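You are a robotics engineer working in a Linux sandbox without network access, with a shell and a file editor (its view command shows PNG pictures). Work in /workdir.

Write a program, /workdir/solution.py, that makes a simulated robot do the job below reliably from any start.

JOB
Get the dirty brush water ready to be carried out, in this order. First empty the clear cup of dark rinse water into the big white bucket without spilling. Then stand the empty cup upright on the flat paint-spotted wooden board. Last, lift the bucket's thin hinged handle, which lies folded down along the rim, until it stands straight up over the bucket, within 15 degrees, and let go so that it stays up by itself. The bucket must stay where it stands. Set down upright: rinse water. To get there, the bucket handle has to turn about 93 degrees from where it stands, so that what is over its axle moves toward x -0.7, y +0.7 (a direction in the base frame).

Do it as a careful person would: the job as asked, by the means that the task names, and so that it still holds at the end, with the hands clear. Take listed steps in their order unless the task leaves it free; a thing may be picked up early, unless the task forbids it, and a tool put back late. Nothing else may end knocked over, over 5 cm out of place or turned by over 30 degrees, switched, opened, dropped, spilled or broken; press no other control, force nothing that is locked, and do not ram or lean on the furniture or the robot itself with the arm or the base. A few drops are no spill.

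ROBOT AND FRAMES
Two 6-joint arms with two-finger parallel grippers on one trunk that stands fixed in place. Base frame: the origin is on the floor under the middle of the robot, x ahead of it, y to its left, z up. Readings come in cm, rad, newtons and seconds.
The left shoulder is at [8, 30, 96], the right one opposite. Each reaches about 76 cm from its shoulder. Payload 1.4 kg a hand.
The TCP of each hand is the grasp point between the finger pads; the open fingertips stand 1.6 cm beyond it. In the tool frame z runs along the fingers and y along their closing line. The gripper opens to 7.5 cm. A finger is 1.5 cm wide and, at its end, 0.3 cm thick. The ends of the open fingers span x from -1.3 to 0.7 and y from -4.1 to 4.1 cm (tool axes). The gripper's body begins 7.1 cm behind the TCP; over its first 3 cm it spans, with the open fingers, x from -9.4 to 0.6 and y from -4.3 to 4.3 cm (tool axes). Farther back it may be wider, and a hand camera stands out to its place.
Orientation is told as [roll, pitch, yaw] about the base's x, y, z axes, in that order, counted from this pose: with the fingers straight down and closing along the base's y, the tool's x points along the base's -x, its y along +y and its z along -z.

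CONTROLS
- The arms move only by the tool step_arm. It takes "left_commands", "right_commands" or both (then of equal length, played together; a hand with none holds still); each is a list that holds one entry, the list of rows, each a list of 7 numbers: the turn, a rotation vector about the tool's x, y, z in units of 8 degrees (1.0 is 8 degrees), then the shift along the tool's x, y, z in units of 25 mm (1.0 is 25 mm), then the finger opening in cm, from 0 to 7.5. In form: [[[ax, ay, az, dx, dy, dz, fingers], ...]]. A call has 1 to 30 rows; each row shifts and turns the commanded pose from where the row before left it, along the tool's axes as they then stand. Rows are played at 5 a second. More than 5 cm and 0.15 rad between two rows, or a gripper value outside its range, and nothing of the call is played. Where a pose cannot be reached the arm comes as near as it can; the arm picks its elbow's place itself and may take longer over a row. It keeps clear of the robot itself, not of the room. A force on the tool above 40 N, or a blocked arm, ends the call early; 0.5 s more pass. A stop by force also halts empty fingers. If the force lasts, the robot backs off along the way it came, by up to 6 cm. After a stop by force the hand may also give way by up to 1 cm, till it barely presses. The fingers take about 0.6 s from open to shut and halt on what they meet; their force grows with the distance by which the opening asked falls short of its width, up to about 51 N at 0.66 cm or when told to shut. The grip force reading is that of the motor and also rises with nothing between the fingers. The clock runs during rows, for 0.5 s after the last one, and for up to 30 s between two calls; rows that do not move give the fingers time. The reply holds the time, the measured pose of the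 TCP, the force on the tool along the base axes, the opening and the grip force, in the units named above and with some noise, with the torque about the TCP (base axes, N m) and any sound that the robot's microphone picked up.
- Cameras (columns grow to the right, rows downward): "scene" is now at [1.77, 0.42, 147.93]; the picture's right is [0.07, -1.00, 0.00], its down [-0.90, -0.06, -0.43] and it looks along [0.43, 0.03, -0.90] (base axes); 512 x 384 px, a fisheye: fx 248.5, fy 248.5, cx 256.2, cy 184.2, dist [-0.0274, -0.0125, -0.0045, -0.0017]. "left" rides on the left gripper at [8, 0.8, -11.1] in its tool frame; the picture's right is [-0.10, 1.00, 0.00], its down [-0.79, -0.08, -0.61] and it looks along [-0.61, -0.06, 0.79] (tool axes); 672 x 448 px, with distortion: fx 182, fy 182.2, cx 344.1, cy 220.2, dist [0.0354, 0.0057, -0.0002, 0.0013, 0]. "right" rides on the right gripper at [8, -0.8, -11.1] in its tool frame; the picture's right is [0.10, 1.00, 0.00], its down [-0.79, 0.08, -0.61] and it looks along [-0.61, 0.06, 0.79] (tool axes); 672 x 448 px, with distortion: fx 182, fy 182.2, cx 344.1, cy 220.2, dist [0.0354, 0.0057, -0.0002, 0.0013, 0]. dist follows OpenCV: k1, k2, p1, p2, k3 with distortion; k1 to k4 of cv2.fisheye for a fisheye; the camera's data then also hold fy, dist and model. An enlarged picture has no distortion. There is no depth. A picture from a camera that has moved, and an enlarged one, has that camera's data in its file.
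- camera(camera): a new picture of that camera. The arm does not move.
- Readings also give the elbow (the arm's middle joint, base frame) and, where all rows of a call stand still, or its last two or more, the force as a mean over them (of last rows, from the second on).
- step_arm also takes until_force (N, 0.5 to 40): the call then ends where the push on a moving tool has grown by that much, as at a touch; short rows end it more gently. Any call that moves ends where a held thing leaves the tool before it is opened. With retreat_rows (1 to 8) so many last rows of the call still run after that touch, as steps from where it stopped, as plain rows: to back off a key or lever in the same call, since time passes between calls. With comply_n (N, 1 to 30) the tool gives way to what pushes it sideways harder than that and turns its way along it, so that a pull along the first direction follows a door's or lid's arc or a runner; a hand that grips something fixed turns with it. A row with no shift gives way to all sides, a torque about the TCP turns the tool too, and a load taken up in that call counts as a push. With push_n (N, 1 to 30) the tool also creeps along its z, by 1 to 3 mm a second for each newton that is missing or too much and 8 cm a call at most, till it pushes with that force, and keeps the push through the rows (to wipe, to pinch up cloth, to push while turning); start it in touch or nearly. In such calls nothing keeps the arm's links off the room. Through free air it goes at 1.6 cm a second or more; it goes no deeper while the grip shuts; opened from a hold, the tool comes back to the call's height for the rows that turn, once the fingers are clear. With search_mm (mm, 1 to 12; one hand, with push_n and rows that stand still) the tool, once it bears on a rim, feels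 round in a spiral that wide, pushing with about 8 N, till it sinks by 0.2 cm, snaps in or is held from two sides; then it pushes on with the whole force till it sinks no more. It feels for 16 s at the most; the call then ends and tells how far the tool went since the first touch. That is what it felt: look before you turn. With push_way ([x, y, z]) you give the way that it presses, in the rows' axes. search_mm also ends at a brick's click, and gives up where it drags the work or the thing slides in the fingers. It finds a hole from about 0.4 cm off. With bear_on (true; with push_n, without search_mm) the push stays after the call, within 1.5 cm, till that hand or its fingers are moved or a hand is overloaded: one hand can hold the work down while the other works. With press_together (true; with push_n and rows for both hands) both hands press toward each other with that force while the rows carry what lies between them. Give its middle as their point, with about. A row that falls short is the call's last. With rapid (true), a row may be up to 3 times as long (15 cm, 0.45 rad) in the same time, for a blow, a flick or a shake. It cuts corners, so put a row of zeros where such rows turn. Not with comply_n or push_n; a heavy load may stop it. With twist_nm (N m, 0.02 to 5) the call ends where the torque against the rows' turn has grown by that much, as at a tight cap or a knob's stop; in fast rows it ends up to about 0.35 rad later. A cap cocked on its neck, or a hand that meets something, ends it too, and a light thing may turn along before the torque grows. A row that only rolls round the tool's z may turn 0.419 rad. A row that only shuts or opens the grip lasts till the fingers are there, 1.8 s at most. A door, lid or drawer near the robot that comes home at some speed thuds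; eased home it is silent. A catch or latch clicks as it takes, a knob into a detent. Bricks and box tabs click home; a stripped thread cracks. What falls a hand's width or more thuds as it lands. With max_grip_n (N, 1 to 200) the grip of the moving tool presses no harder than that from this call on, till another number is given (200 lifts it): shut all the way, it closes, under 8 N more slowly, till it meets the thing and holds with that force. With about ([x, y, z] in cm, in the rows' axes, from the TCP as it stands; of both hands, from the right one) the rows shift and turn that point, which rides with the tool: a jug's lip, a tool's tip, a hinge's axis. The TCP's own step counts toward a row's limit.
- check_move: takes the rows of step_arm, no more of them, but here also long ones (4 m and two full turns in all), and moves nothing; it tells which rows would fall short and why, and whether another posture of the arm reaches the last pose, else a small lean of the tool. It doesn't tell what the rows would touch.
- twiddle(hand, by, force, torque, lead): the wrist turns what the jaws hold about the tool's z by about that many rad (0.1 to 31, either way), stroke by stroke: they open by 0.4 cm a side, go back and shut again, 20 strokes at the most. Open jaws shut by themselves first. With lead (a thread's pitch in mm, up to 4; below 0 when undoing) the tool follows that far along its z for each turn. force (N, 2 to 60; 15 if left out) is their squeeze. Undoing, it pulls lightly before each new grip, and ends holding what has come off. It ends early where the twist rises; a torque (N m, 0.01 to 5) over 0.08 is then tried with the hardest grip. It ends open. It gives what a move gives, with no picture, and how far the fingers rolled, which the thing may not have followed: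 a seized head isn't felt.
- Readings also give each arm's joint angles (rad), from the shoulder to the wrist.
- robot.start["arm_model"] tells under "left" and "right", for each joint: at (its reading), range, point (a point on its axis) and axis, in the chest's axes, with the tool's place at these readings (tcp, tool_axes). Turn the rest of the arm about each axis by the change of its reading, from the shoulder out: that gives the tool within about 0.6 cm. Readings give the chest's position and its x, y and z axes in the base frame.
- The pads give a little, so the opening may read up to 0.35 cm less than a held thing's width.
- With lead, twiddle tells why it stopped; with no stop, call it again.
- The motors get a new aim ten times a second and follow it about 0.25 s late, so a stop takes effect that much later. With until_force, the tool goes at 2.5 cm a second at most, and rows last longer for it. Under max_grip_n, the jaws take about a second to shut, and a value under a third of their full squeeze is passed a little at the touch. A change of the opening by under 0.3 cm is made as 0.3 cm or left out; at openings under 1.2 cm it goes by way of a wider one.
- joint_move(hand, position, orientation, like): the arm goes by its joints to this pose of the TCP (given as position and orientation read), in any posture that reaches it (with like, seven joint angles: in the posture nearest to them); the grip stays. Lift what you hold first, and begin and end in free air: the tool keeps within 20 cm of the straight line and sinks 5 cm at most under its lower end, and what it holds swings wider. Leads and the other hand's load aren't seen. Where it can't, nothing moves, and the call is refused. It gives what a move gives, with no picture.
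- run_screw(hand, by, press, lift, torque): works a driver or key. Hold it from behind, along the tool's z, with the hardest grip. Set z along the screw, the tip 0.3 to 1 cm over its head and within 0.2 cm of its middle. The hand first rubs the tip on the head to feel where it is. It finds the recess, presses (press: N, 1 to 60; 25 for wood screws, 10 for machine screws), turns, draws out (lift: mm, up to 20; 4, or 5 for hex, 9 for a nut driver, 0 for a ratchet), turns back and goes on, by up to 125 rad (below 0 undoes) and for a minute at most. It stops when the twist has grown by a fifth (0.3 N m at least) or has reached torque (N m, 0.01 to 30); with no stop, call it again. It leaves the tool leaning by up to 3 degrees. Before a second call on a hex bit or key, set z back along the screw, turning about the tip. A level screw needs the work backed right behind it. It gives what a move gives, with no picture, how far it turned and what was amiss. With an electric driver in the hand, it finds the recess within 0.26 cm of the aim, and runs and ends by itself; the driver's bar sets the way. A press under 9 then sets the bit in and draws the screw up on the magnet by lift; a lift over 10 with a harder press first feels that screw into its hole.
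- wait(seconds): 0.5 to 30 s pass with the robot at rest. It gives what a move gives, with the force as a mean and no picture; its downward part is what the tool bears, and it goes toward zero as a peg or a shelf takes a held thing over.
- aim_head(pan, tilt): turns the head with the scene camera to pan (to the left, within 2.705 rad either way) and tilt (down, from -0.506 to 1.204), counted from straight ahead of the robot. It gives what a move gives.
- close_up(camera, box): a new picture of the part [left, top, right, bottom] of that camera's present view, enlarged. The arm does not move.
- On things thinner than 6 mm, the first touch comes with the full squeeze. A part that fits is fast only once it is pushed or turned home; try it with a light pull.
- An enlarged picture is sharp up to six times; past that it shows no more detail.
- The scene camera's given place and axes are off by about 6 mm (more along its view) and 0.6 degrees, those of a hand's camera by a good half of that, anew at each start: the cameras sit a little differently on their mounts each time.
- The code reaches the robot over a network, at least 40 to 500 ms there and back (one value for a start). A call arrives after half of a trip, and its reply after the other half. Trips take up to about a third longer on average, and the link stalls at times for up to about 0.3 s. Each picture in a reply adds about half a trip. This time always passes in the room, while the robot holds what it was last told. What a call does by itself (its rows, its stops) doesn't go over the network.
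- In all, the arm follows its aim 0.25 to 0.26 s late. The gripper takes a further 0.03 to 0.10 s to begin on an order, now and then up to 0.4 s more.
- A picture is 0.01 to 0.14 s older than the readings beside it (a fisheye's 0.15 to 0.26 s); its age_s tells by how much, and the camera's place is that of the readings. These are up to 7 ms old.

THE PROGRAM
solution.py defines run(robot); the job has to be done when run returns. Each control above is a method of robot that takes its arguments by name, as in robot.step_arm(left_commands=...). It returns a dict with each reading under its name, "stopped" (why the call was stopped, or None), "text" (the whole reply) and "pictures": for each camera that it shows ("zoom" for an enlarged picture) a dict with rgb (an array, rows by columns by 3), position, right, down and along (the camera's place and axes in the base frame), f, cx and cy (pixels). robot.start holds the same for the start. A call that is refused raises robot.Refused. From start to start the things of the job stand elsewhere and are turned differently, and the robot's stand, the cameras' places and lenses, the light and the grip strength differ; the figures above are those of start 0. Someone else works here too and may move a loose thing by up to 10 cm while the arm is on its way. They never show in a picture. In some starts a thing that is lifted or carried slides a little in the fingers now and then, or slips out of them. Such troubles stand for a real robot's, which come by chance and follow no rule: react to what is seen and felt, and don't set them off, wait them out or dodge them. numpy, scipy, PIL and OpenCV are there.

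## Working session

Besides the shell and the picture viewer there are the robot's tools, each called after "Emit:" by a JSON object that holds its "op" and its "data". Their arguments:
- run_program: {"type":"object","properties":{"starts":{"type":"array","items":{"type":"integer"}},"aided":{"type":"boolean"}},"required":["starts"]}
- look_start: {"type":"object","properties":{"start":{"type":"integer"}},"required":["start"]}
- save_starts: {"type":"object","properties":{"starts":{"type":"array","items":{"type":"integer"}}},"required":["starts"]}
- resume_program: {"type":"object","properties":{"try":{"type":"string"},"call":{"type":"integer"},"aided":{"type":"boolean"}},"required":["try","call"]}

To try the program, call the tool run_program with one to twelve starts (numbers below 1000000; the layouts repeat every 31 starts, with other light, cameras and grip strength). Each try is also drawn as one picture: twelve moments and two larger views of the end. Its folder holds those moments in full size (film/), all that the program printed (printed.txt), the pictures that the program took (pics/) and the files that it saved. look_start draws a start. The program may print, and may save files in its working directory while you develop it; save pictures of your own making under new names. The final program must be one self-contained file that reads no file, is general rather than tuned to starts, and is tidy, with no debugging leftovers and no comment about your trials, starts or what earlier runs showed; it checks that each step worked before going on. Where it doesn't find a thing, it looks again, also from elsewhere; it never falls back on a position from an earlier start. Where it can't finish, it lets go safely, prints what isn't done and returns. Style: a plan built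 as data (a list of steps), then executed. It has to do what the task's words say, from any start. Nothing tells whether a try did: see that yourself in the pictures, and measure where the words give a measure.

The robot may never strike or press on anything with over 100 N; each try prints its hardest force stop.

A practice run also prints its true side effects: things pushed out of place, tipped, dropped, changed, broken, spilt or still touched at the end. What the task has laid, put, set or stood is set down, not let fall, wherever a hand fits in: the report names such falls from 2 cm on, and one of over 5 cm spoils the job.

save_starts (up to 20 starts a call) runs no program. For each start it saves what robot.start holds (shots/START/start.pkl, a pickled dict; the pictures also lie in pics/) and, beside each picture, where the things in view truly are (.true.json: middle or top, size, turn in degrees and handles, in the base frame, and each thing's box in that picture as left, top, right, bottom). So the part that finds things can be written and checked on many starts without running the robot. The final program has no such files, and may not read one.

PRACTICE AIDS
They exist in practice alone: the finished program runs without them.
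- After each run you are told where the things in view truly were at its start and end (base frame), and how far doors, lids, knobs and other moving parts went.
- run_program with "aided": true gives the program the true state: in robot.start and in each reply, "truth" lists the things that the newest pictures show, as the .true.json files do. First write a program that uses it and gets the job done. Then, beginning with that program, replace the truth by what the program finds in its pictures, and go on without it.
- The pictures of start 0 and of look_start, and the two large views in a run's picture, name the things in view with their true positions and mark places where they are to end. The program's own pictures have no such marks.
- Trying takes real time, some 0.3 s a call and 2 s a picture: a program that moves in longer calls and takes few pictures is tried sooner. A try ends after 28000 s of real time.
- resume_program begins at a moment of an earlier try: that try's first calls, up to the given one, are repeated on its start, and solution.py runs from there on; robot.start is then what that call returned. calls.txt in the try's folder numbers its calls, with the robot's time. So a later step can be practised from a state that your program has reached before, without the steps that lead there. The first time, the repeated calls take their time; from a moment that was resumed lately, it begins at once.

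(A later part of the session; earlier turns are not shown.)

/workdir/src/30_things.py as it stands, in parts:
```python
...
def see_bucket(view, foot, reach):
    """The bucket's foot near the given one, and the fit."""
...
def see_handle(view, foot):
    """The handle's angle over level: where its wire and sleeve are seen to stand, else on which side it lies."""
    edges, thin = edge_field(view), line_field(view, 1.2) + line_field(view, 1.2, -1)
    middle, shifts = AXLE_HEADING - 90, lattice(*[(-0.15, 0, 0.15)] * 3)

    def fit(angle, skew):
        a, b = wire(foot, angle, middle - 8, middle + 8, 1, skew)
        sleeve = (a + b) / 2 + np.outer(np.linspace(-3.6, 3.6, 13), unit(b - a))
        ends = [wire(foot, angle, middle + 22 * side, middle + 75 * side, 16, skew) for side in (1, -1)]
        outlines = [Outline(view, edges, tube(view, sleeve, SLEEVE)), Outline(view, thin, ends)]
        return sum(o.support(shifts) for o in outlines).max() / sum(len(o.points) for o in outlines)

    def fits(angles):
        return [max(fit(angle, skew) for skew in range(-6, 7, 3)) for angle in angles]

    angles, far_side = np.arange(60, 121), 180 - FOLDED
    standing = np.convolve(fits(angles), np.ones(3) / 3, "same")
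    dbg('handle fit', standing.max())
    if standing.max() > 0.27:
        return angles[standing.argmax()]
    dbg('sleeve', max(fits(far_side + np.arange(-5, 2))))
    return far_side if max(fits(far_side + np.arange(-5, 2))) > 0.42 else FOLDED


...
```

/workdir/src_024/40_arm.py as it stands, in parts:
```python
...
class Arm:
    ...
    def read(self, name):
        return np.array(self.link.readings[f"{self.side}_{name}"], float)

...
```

```bash
cd /workdir && python3 - <<'EOF'
p='src/30_things.py'; s=open(p).read()
s=s.replace('''    """The handle's angle over level: where its wire and sleeve are seen to stand, else on which side it lies."""
''','''    """The handle's angle over level: where its wire and sleeve are seen to stand, else on which side it lies.

    The bucket is fitted anew, in height too, so that the error in the camera's place drops out.
    """
    foot = see_bucket(view, foot, (2, 2, 3))[0]
''').replace("standing.max() > 0.27","standing.max() > 0.31")
open(p,'w').write(s)
EOF
sh f.sh; wc solution.py; cat f.sh b.sh; cat dev.py src/*dev* 2>/dev/null | head -70; sed -n 80,250p src/40_arm.py
```

```text
  985  5621 46089 solution.py
cd /workdir; cat src/[1-9][0-9]_*.py | grep -vE "dbg\(|^ *held\(" > solution.py; python3 -m py_compile solution.py; awk 'length>120{print FILENAME": "FNR": "length}' solution.py
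cd /workdir; cat src/[1-9][0-9]_*.py src/dev.py > solution.py; python3 -m py_compile solution.py


# ---- development hooks
import pickle as _pk, copy as _cp, time as _tm
np.set_printoptions(precision=2, suppress=True, linewidth=220)
_S = dict(n=0, log=[], truth={}, seen=[], link=None)
_out = open('dbg.txt', 'w'); _txt = open('texts.txt', 'w')
def dbg(*a):
    print(f"[{_S['n']} {_S['link'].readings['clock'] if _S['link'] else 0:.0f}s]", *[round(float(x), 2) if isinstance(x, (float, np.floating)) else x for x in a], file=_out, flush=True)
_call = Link.__call__
def _logged(self, control, **k):
    _S['link'] = self
    r = _call(self, control, **k); _S['n'] += 1
    for t in r.get('truth', []) or []: _S['truth'][t['name']] = t
    if control == 'step_arm':
        h = 'left' if 'left_commands' in k else 'right'
        dbg('   ', h[0], len(k[h + '_commands'][0]), 'p', r[h + '_position'], 'F', r[h + '_ft_force'], 'g', r[h + '_opening'], r[h + '_finger_force'], 'q', np.array(r[h + '_joint angles'])[Arm.JOINTS], r['stopped'] or '')
    print(_S['n'], control, {a: b for a, b in r.items() if a not in ('pictures', 'truth')}, k, file=_txt, flush=True)
    if control in ('step_arm', 'wait'):
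        for line in r['text'].split('\n'):
            if not line.startswith(('clock', 'left_', 'right_', 'chest', 'head pan', 'left joints', 'right joints')): dbg('TEXT', line[:300])
    return r
Link.__call__ = _logged
def _wrap(name):
    f = globals()[name]
    def g(view, *a, **k):
        r = f(view, *a, **k)
        _S['seen'].append((_S['n'], name, dict(view.__dict__), a, k, r, _cp.deepcopy(_S['truth'])))
        if name != 'see_free_mat': dbg(name, *(r if isinstance(r, tuple) else [r]), T(dict(see_cup='rinse water cup', see_board='drying board', see_handle='bucket handle').get(name, 'bucket')))
        return r
    globals()[name] = g
for _n in [n for n in list(globals()) if n.startswith('see_')]: _wrap(_n)
_level = Arm.level
def _lv(self, room):
    _level(self, room); dbg('offsets', self.side, np.degrees(self.offsets))
Arm.level = _lv
_agree = Arm.agree
def _ag(self, a, b):
    _agree(self, a, b); dbg('agree', b - a, np.degrees(self.offsets))
Arm.agree = _ag
_look = Arm.look
def _lk(self, *a, **k):
    m = self.mount; v = _look(self, *a, **k)
    if len(a) > 2 or 'fingers' in k: dbg('mount', self.mount, '' if m is not self.mount else 'UNCHANGED')
    return v
Arm.look = _lk
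def T(name):
    t = _S['truth'].get(name, {}); return 'T:' + name.split()[-1] + ' ' + ' '.join(f'{k[0]}={t[k]}' for k in (('now',) if 'now' in t else ('centre', 'tilt', 'yaw')) if k in t)
_run = run
def run(robot):
    try: _run(robot)
    except Exception as e:
        import traceback; dbg('CRASH', traceback.format_exc()); print('CRASH', repr(e)[:150])
    finally: _pk.dump(_S['seen'], open('seen.pkl', 'wb'))
def TC(): return T('rinse water cup')
def held(arm):
    place, axes = arm.pose(); f = place + axes @ hand_axes(0, LEAN).T @ [GRIP_BACK, 0, -GRIP_HEIGHT]
    v = arm.look(place - Z, 9); v.tool = (place, axes); r = see_cup(v, f, (.6, .3, .6)); dbg('held', r[0] - f, arm.read('opening'), place)
            now, now_axes, points, hinges = self.chain(joints)
            miss = np.r_[place - now, 20 * turn_of(axes @ now_axes.T)]
            if size(miss) < 0.01:
                break
            rate = np.hstack([np.cross(hinges, now - points), 20 * hinges])
            change = np.linalg.solve(rate @ rate.T + 0.5 * np.eye(6), rate @ miss)
            joints = np.clip(joints + change / max(1, np.abs(change).max() / 0.3), *(self.range.T + self.offsets))
            joints[2] = max(joints[2], 0.3)
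        return joints, size(miss) < 0.1

    def bearing(self, place):
        return heading_of(place - self.points[0])

    def drawn_in(self, bearing, height):
        """The pose with the hand close to the shoulder, pointing along the bearing."""
        return at_height(self.points[0] + 27 * toward(bearing), height), hand_axes(bearing, LEAN)

    def reaches(self, place, axes):
        """Whether the pose can be reached with room left in every joint and toward the trunk's plate."""
        elbow_up = np.array([np.radians(self.bearing(place)), 0.4, 2.2, -0.6, np.pi / 2, 0])
        joints, reached = self.solve(place, axes, elbow_up)
        return (reached and np.abs(joints[:, None] - self.range).min() > 0.1 and joints[2] > 0.5
                and joints[0] * self.outward > -1.3 and (place[0] > 32 or place[2] > 90))

    def as_read(self):
        return self.read("position"), Rotation.from_euler("xyz", self.read("orientation")).as_matrix() @ FINGERS_DOWN

    def carried(self, pose, joints, to_joints):
        """Where a pose that rides on the tool gets to when the joints change."""
        (a, a_axes), (b, b_axes) = self.chain(joints)[:2], self.chain(to_joints)[:2]
        return b + b_axes @ a_axes.T @ (pose[0] - a), b_axes @ a_axes.T @ pose[1]

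    def pose(self):
        return self.carried(self.as_read(), self.joints() - self.offsets, self.joints())

    def play(self, rows, **options):
        for first in range(0, len(rows), 30):
            part = [[float(v) for v in row] for row in rows[first:first + 30]]
            reply = self.link("step_arm", **{f"{self.side}_commands": [part]}, **options)
            if "left the tool" in str(reply["stopped"]):
                raise Slipped(f"the {self.side} hand lost its hold")
            if reply["stopped"]:
                raise Failed(f"the {self.side} arm stopped: {reply['stopped']}")
            if "out of reach" in reply["text"]:
                raise OutOfReach(f"the {self.side} arm doesn't reach that far")

    def move(self, poses, speed=15.0, spin=35.0):
        """Goes through the poses in straight lines, at so many cm and degrees a second."""
        rows, joints, (place, axes), last = [], self.joints(), self.pose(), self.as_read()
        for goal, goal_axes in poses:
            bend = turn_of(axes.T @ goal_axes)
            count = max(1, int(np.ceil(5 * max(size(goal - place) / speed, np.degrees(size(bend)) / spin))))
            for share in np.arange(1, count + 1) / count:
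                step = place + share * (goal - place), axes @ turn(share * bend)
                joints = self.solve(*step, joints)[0]
                step = self.carried(step, joints, joints - self.offsets)
                rows.append([*np.degrees(turn_of(last[1].T @ step[1])) / 8, *(step[0] - last[0]) @ last[1] / 2.5,
                             self.opening])
                last = step
            place, axes = goal, goal_axes
        self.play(rows)

    def shift(self, by, speed):
        place, axes = self.pose()
        self.move([(place + by, axes)], speed)

    def settle(self, place, axes, way, within=0.12, speed=7.0):
        """Goes to the pose and takes up what the soft joints leave, most exactly along the way given."""
        self.move([(place, axes)], speed)
        for _ in range(5):
            miss = place - self.pose()[0]
            if abs(miss @ way) < within and size(miss) < 0.4:
                break
            self.shift(0.8 * miss, speed)

    def grip(self, opening, **options):
        self.opening = opening
        with suppress(OutOfReach):
            self.play([[0, 0, 0, 0, 0, 0, opening]] * 2, **options)

    def in_tool(self, box=None):
        """A new picture, with its camera given in tool axes."""
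        view, (place, axes) = self.link.view(self.side, box), self.as_read()
        view.place, view.axes = (view.place - place) @ axes + self.mount, axes.T @ view.axes
        return view

    def in_room(self, view):
        place, axes = self.pose()
        view.place, view.axes = place + axes @ view.place, axes @ view.axes
        return view

    def forget(self):
        """Takes the joints' offsets as zero, more firmly at the shoulder and elbow than at the wrist."""
        self.offsets, self.evidence = np.zeros(6), np.zeros(6)
        self.firmness = np.diag([300.0, 300, 300, 15, 15, 15])

    def learn(self, rates, error, firmness):
        """Updates the joints' offsets from an error that changes with each joint at these rates."""
        self.firmness = self.firmness + rates @ firmness @ rates.T
        self.evidence = self.evidence + rates @ firmness @ (error + self.offsets @ rates)
        self.offsets = np.linalg.solve(self.firmness, self.evidence)

    def level(self, room):
        """Learns afresh from the straight edges in the hand camera's picture, leaving out the hand's own."""
        self.forget()
        view = self.in_tool()
        a, b, length = straight_edges(view)
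        sight = unit(a + b)
        _, y, z = (view.place + sight * (FINGER_CORNER[0] - view.place[0]) / np.minimum(sight[:, :1], -1e-3)).T
        keep = (np.abs(y) > 7) | (z > 2) | ((np.abs(y) < 2.6) & (z > -4))
        axes = self.pose()[1]
        edges = a[keep] @ axes.T, b[keep] @ axes.T, length[keep]
        self.learn(self.chain(self.joints())[3], *square_up(edges, room, (10, 10, 10)))

    def agree(self, seen, place):
        """Learns from a thing of known place that the hand camera has seen."""
        points, hinges = self.chain(self.joints())[2:]
        self.learn(np.cross(hinges, seen - points), place - seen, 0.6 * np.eye(3))

    def look(self, point, radius, fingers=None):
        """A close-up round the point. With fingers, the camera's place is trimmed on them by up to that much."""
        self.lens = self.lens or self.in_tool()
        place, axes = self.pose()
        view = self.in_tool(self.lens.box((point - place) @ axes, radius))
        if fingers:
            outline = Outline(view, edge_field(view), finger_outline(self.read("opening")))
            shift, fit = match([outline], fingers, sight_axes(view, FINGER_CORNER, X))
            if fit > 0.4:
                self.mount, view.place = self.mount - shift, view.place - shift
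        return self.in_room(view)
```

Emit:
{"op": "run_program", "data": {"starts": [103,109,111,112,113,114]}}

```text
start 103: the program ran to its end; ended at 164 s after 139 calls; force stops 0; side effects: none; picture: runs/026_start103/film.png
truly, at the start (base frame, cm): rinse water cup middle [50.6, -34.5, 81.0], turned -129.0 degrees; bucket middle [60.0, -3.0, 89.2], turned 45.0 degrees; drying board middle [56.0, 23.0, 76.3], turned 0.0 degrees; bucket handle middle [69.4, -12.4, 99.8], turned to 93.0 degrees (shut 93.0, open -93.0); used paper towel middle [52.5, -56.0, 76.4], its own corners [[61.8, -52.1, 76.9], [45.2, -49.5, 76.0], [43.3, -60.1, 76.4], [59.8, -62.6, 76.3]], 100% lying open; single doorway tile middle [73.0, 32.5, 78.9], turned -90.0 degrees; grey floor tile middle [73.0, 24.0, 76.4], turned -85.0 degrees; palette lid middle [62.9, -40.3, 76.9], turned -90.0 degrees; fine paint brush middle [68.8, -56.0, 76.3], turned 86.0 degrees; overhead camera middle [64.6, -39.0, 102.7], turned to -35.0 degrees (shut -35.0, open 35.0); coiled steel cable middle [50.3, -87.0, 105.7]; primed floor tile middle [81.5, 32.0, 76.4], turned -89.0 degrees; corner doorway tile middle [71.5, -44.2, 78.9], turned 160.0 degrees; bare floor tile middle [81.5, 24.0, 76.3], turned -93.0 degrees
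truly, at the end (base frame, cm): rinse water cup middle [56.3, 23.0, 81.6], turned -120.0 degrees; bucket middle [60.0, -3.0, 89.2], turned 45.0 degrees; drying board middle [56.0, 23.0, 76.3], turned 0.0 degrees; bucket handle middle [60.2, -3.2, 113.8], turned to 1.0 degrees (shut 93.0, open -93.0); used paper towel middle [52.5, -56.0, 76.4], its own corners [[61.8, -52.1, 76.9], [45.2, -49.5, 76.0], [43.3, -60.1, 76.4], [59.8, -62.6, 76.3]], 100% lying open; overhead camera middle [64.6, -39.0, 102.7], turned to -35.0 degrees (shut -35.0, open 35.0); palette lid middle [62.9, -40.3, 76.9], turned -90.0 degrees
truly, parts that move: bucket handle turns from 93 (shut) to -93 (open) degrees: 93 at the start, 1 to 93 on the way, 1 at the end; overhead camera turns from -35 (shut) to 35 (open) degrees: -35 at the start, -35 to -35 on the way, -35 at the end; overhead camera record key slides from 0 (shut) to 2 (open) mm: -0 at the start, -0 to -0 on the way, -0 at the end

start 109: the program ran to its end; ended at 160 s after 139 calls; force stops 0; side effects: none; picture: runs/026_start109/film.png
truly, at the start (base frame, cm): rinse water cup middle [46.2, -31.9, 81.0], turned 1.0 degrees; bucket middle [55.0, 2.0, 89.2], turned 45.0 degrees; drying board middle [51.0, 28.0, 76.3], turned 0.0 degrees; bucket handle middle [64.4, -7.4, 99.8], turned to 93.0 degrees (shut 93.0, open -93.0); palette lid middle [57.9, -35.3, 76.9], turned -90.0 degrees; overhead camera middle [59.6, -34.0, 102.7], turned to -35.0 degrees (shut -35.0, open 35.0); used paper towel middle [47.5, -51.0, 76.4], its own corners [[56.8, -47.1, 76.9], [40.2, -44.5, 76.0], [38.3, -55.1, 76.4], [54.8, -57.6, 76.3]], 100% lying open; corner doorway tile middle [66.5, -39.2, 78.9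], turned 160.0 degrees; grey floor tile middle [68.0, 29.0, 76.4], turned -85.0 degrees; single doorway tile middle [68.0, 37.5, 78.9], turned -90.0 degrees; fine paint brush middle [63.8, -51.0, 76.3], turned 86.0 degrees; bare floor tile middle [76.5, 29.0, 76.3], turned -93.0 degrees; primed floor tile middle [76.5, 37.0, 76.4], turned -89.0 degrees; castle grey paint bottle cap middle [69.5, -59.5, 87.5], turned -150.0 degrees; castle grey paint bottle middle [69.5, -59.5, 81.2], turned -150.0 degrees
truly, at the end (base frame, cm): rinse water cup middle [50.9, 28.4, 81.6], turned 19.0 degrees; bucket middle [55.0, 2.0, 89.2], turned 45.0 degrees; drying board middle [51.0, 28.0, 76.3], turned 0.0 degrees; bucket handle middle [55.1, 1.9, 113.8], turned to 0.9 degrees (shut 93.0, open -93.0); used paper towel middle [47.5, -51.0, 76.4], its own corners [[56.8, -47.1, 76.9], [40.2, -44.5, 76.0], [38.3, -55.1, 76.4], [54.8, -57.6, 76.3]], 100% lying open; overhead camera middle [59.6, -34.0, 102.7], turned to -35.0 degrees (shut -35.0, open 35.0); coiled steel cable middle [45.3, -82.0, 105.7]; palette lid middle [57.9, -35.3, 76.9], turned -90.0 degrees; fine paint brush middle [63.8, -51.0, 76.3], turned 86.0 degrees
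truly, parts that move: bucket handle turns from 93 (shut) to -93 (open) degrees: 93 at the start, 0.9 to 93 on the way, 0.9 at the end; overhead camera turns from -35 (shut) to 35 (open) degrees: -35 at the start, -35 to -35 on the way, -35 at the end; overhead camera record key slides from 0 (shut) to 2 (open) mm: -0 at the start, -0 to -0 on the way, -0 at the end

start 111: the program ran to its end; ended at 164 s after 144 calls; force stops 0; side effects: none; picture: runs/026_start111/film.png
truly, at the start (base frame, cm): rinse water cup middle [48.2, -40.1, 81.0], turned 158.0 degrees; bucket middle [55.0, -3.0, 89.2], turned 45.0 degrees; drying board middle [51.5, 23.8, 76.3], turned -178.0 degrees; bucket handle middle [64.4, -12.4, 99.8], turned to 93.0 degrees (shut 93.0, open -93.0); used paper towel middle [47.5, -56.0, 76.4], its own corners [[56.8, -52.1, 76.9], [40.2, -49.5, 76.0], [38.3, -60.1, 76.4], [54.8, -62.6, 76.3]], 100% lying open; single doorway tile middle [68.0, 32.5, 78.9], turned -90.0 degrees; grey floor tile middle [68.0, 24.0, 76.4], turned -85.0 degrees; palette lid middle [57.9, -40.3, 76.9], turned -90.0 degrees; fine paint brush middle [63.8, -56.0, 76.3], turned 86.0 degrees; overhead camera middle [59.6, -39.0, 102.7], turned to -35.0 degrees (shut -35.0, open 35.0); coiled steel cable middle [45.3, -87.0, 105.7]; primed floor tile middle [76.5, 32.0, 76.4], turned -89.0 degrees; bare floor tile middle [76.5, 24.0, 76.3], turned -93.0 degrees; corner doorway tile middle [66.5, -44.2, 78.9], turned 160.0 degrees; castle grey paint bottle middle [69.5, -64.5, 81.2], turned -150.0 degrees; red basecoat brush middle [76.5, 41.8, 76.4], turned 5.0 degrees
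truly, at the end (base frame, cm): rinse water cup middle [51.4, 23.1, 81.6], turned -174.0 degrees; bucket middle [55.0, -3.0, 89.2], turned 45.0 degrees; drying board middle [51.5, 23.8, 76.3], turned -178.0 degrees; bucket handle middle [54.9, -2.9, 113.8], turned to -0.4 degrees (shut 93.0, open -93.0); overhead camera middle [59.6, -39.0, 102.7], turned to -35.0 degrees (shut -35.0, open 35.0); used paper towel middle [47.5, -56.0, 76.4], its own corners [[56.8, -52.1, 76.9], [40.2, -49.5, 76.0], [38.3, -60.1, 76.4], [54.8, -62.6, 76.3]], 100% lying open; palette lid middle [57.9, -40.3, 76.9], turned -90.0 degrees; coiled steel cable middle [45.3, -87.0, 105.7]; fine paint brush middle [63.8, -56.0, 76.3], turned 86.0 degrees
truly, parts that move: bucket handle turns from 93 (shut) to -93 (open) degrees: 93 at the start, -0.4 to 93 on the way, -0.4 at the end; overhead camera turns from -35 (shut) to 35 (open) degrees: -35 at the start, -35 to -35 on the way, -35 at the end; overhead camera record key slides from 0 (shut) to 2 (open) mm: -0 at the start, -0 to -0 on the way, -0 at the end

start 112: the program ran to its end; ended at 155 s after 142 calls; force stops 0; side effects: none; picture: runs/026_start112/film.png
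truly, at the start (base frame, cm): rinse water cup middle [63.7, -29.7, 81.0], turned 34.0 degrees; bucket middle [60.0, -3.0, 89.2], turned 45.0 degrees; drying board middle [56.0, 23.0, 76.3], turned 0.0 degrees; bucket handle middle [69.4, -12.4, 99.8], turned to 93.0 degrees (shut 93.0, open -93.0); palette lid middle [62.9, -40.3, 76.9], turned -90.0 degrees; overhead camera middle [64.6, -39.0, 102.7], turned to -35.0 degrees (shut -35.0, open 35.0); used paper towel middle [52.5, -56.0, 76.4], its own corners [[61.8, -52.1, 76.9], [45.2, -49.5, 76.0], [43.3, -60.1, 76.4], [59.8, -62.6, 76.3]], 100% lying open; grey floor tile middle [73.0, 24.0, 76.4], turned -85.0 degrees; single doorway tile middle [73.0, 32.5, 78.9], turned -90.0 degrees; fine paint brush middle [68.8, -56.0, 76.3], turned 86.0 degrees; primed floor tile middle [81.5, 32.0, 76.4], turned -89.0 degrees; bare floor tile middle [81.5, 24.0, 76.3], turned -93.0 degrees
truly, at the end (base frame, cm): rinse water cup middle [56.0, 23.4, 81.6], turned 53.0 degrees; bucket middle [60.0, -3.0, 89.2], turned 45.0 degrees; drying board middle [56.0, 23.0, 76.3], turned 0.0 degrees; bucket handle middle [59.9, -2.9, 113.8], turned to -0.4 degrees (shut 93.0, open -93.0); overhead camera middle [64.6, -39.0, 102.7], turned to -35.0 degrees (shut -35.0, open 35.0); used paper towel middle [52.5, -56.0, 76.4], its own corners [[61.8, -52.1, 76.9], [45.2, -49.5, 76.0], [43.3, -60.1, 76.4], [59.8, -62.6, 76.3]], 100% lying open; palette lid middle [62.9, -40.3, 76.9], turned -90.0 degrees
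truly, parts that move: bucket handle turns from 93 (shut) to -93 (open) degrees: 93 at the start, -0.4 to 93 on the way, -0.4 at the end; overhead camera turns from -35 (shut) to 35 (open) degrees: -35 at the start, -35 to -35 on the way, -35 at the end; overhead camera record key slides from 0 (shut) to 2 (open) mm: -0 at the start, -0 to -0 on the way, -0 at the end

start 113: the program ran to its end; ended at 169 s after 148 calls; force stops 0; side effects: none; picture: runs/026_start113/film.png
truly, at the start (base frame, cm): rinse water cup middle [47.8, -37.1, 81.0], turned 110.0 degrees; bucket middle [55.0, -3.0, 89.2], turned 45.0 degrees; drying board middle [51.0, 23.0, 76.3], turned 0.0 degrees; used paper towel middle [47.5, -56.0, 76.4], its own corners [[56.8, -52.1, 76.9], [40.2, -49.5, 76.0], [38.3, -60.1, 76.4], [54.8, -62.6, 76.3]], 100% lying open; single doorway tile middle [68.0, 32.5, 78.9], turned -90.0 degrees; grey floor tile middle [68.0, 24.0, 76.4], turned -85.0 degrees; palette lid middle [57.9, -40.3, 76.9], turned -90.0 degrees; fine paint brush middle [63.8, -56.0, 76.3], turned 86.0 degrees; overhead camera middle [59.6, -39.0, 102.7], turned to -35.0 degrees (shut -35.0, open 35.0); coiled steel cable middle [45.3, -87.0, 105.7]; primed floor tile middle [76.5, 32.0, 76.4], turned -89.0 degrees; bare floor tile middle [76.5, 24.0, 76.3], turned -93.0 degrees; corner doorway tile middle [66.5, -44.2, 78.9], turned 160.0 degrees; castle grey paint bottle middle [69.5, -64.5, 81.2], turned -150.0 degrees; red basecoat brush middle [76.5, 41.8, 76.4], turned 5.0 degrees
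truly, at the end (base frame, cm): rinse water cup middle [50.7, 23.3, 81.6], turned 134.0 degrees; bucket middle [55.0, -3.0, 89.2], turned 45.0 degrees; drying board middle [51.0, 23.0, 76.3], turned 0.0 degrees; bucket handle middle [55.1, -3.1, 113.8], turned to 0.9 degrees (shut 93.0, open -93.0); overhead camera middle [59.6, -39.0, 102.7], turned to -35.0 degrees (shut -35.0, open 35.0); used paper towel middle [47.5, -56.0, 76.4], its own corners [[56.8, -52.1, 76.9], [40.2, -49.5, 76.0], [38.3, -60.1, 76.4], [54.8, -62.6, 76.3]], 100% lying open; palette lid middle [57.9, -40.3, 76.9], turned -90.0 degrees; coiled steel cable middle [45.3, -87.0, 105.7]
truly, parts that move: overhead camera turns from -35 (shut) to 35 (open) degrees: -35 at the start, -35 to -35 on the way, -35 at the end; bucket handle turns from 93 (shut) to -93 (open) degrees: 93 at the start, -3.2 to 93 on the way, 0.9 at the end; overhead camera record key slides from 0 (shut) to 2 (open) mm: -0 at the start, -0 to -0 on the way, -0 at the end

start 114: the program ran to its end; ended at 197 s after 162 calls; force stops 0; side effects: none; picture: runs/026_start114/film.png
truly, at the start (base frame, cm): rinse water cup middle [48.1, -27.6, 81.0], turned -3.0 degrees; bucket middle [55.0, 2.0, 89.2], turned 45.0 degrees; drying board middle [51.0, 28.0, 76.3], turned 0.0 degrees; bucket handle middle [64.4, -7.4, 99.8], turned to 93.0 degrees (shut 93.0, open -93.0); palette lid middle [57.9, -35.3, 76.9], turned -90.0 degrees; overhead camera middle [59.6, -34.0, 102.7], turned to -35.0 degrees (shut -35.0, open 35.0); used paper towel middle [47.5, -51.0, 76.4], its own corners [[56.8, -47.1, 76.9], [40.2, -44.5, 76.0], [38.3, -55.1, 76.4], [54.8, -57.6, 76.3]], 100% lying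 open; corner doorway tile middle [66.5, -39.2, 78.9], turned 160.0 degrees; grey floor tile middle [68.0, 29.0, 76.4], turned -85.0 degrees; single doorway tile middle [68.0, 37.5, 78.9], turned -90.0 degrees; fine paint brush middle [63.8, -51.0, 76.3], turned 86.0 degrees; bare floor tile middle [76.5, 29.0, 76.3], turned -93.0 degrees; primed floor tile middle [76.5, 37.0, 76.4], turned -89.0 degrees; castle grey paint bottle cap middle [69.5, -59.5, 87.5], turned -150.0 degrees; castle grey paint bottle middle [69.5, -59.5, 81.2], turned -150.0 degrees
truly, at the end (base frame, cm): rinse water cup middle [52.4, 26.7, 81.6], turned -11.0 degrees; bucket middle [55.0, 2.0, 89.2], turned 45.0 degrees; drying board middle [51.0, 28.0, 76.3], turned 0.0 degrees; bucket handle middle [55.2, 1.8, 113.8], turned to 0.9 degrees (shut 93.0, open -93.0); used paper towel middle [47.5, -51.0, 76.4], its own corners [[56.8, -47.1, 76.9], [40.2, -44.5, 76.0], [38.3, -55.1, 76.4], [54.8, -57.6, 76.3]], 100% lying open; overhead camera middle [59.6, -34.0, 102.7], turned to -35.0 degrees (shut -35.0, open 35.0); coiled steel cable middle [45.3, -82.0, 105.7]; palette lid middle [57.9, -35.3, 76.9], turned -90.0 degrees; fine paint brush middle [63.8, -51.0, 76.3], turned 86.0 degrees
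truly, parts that move: bucket handle turns from 93 (shut) to -93 (open) degrees: 93 at the start, 0.9 to 93 on the way, 0.9 at the end; overhead camera turns from -35 (shut) to 35 (open) degrees: -35 at the start, -35 to -35 on the way, -35 at the end; overhead camera record key slides from 0 (shut) to 2 (open) mm: -0 at the start, -0 to -0 on the way, -0 at the end
stand the cup on the board: the cup has moved
```

```bash
cd /workdir && cp solution.py final_026.py
```

```text
(no output)
```

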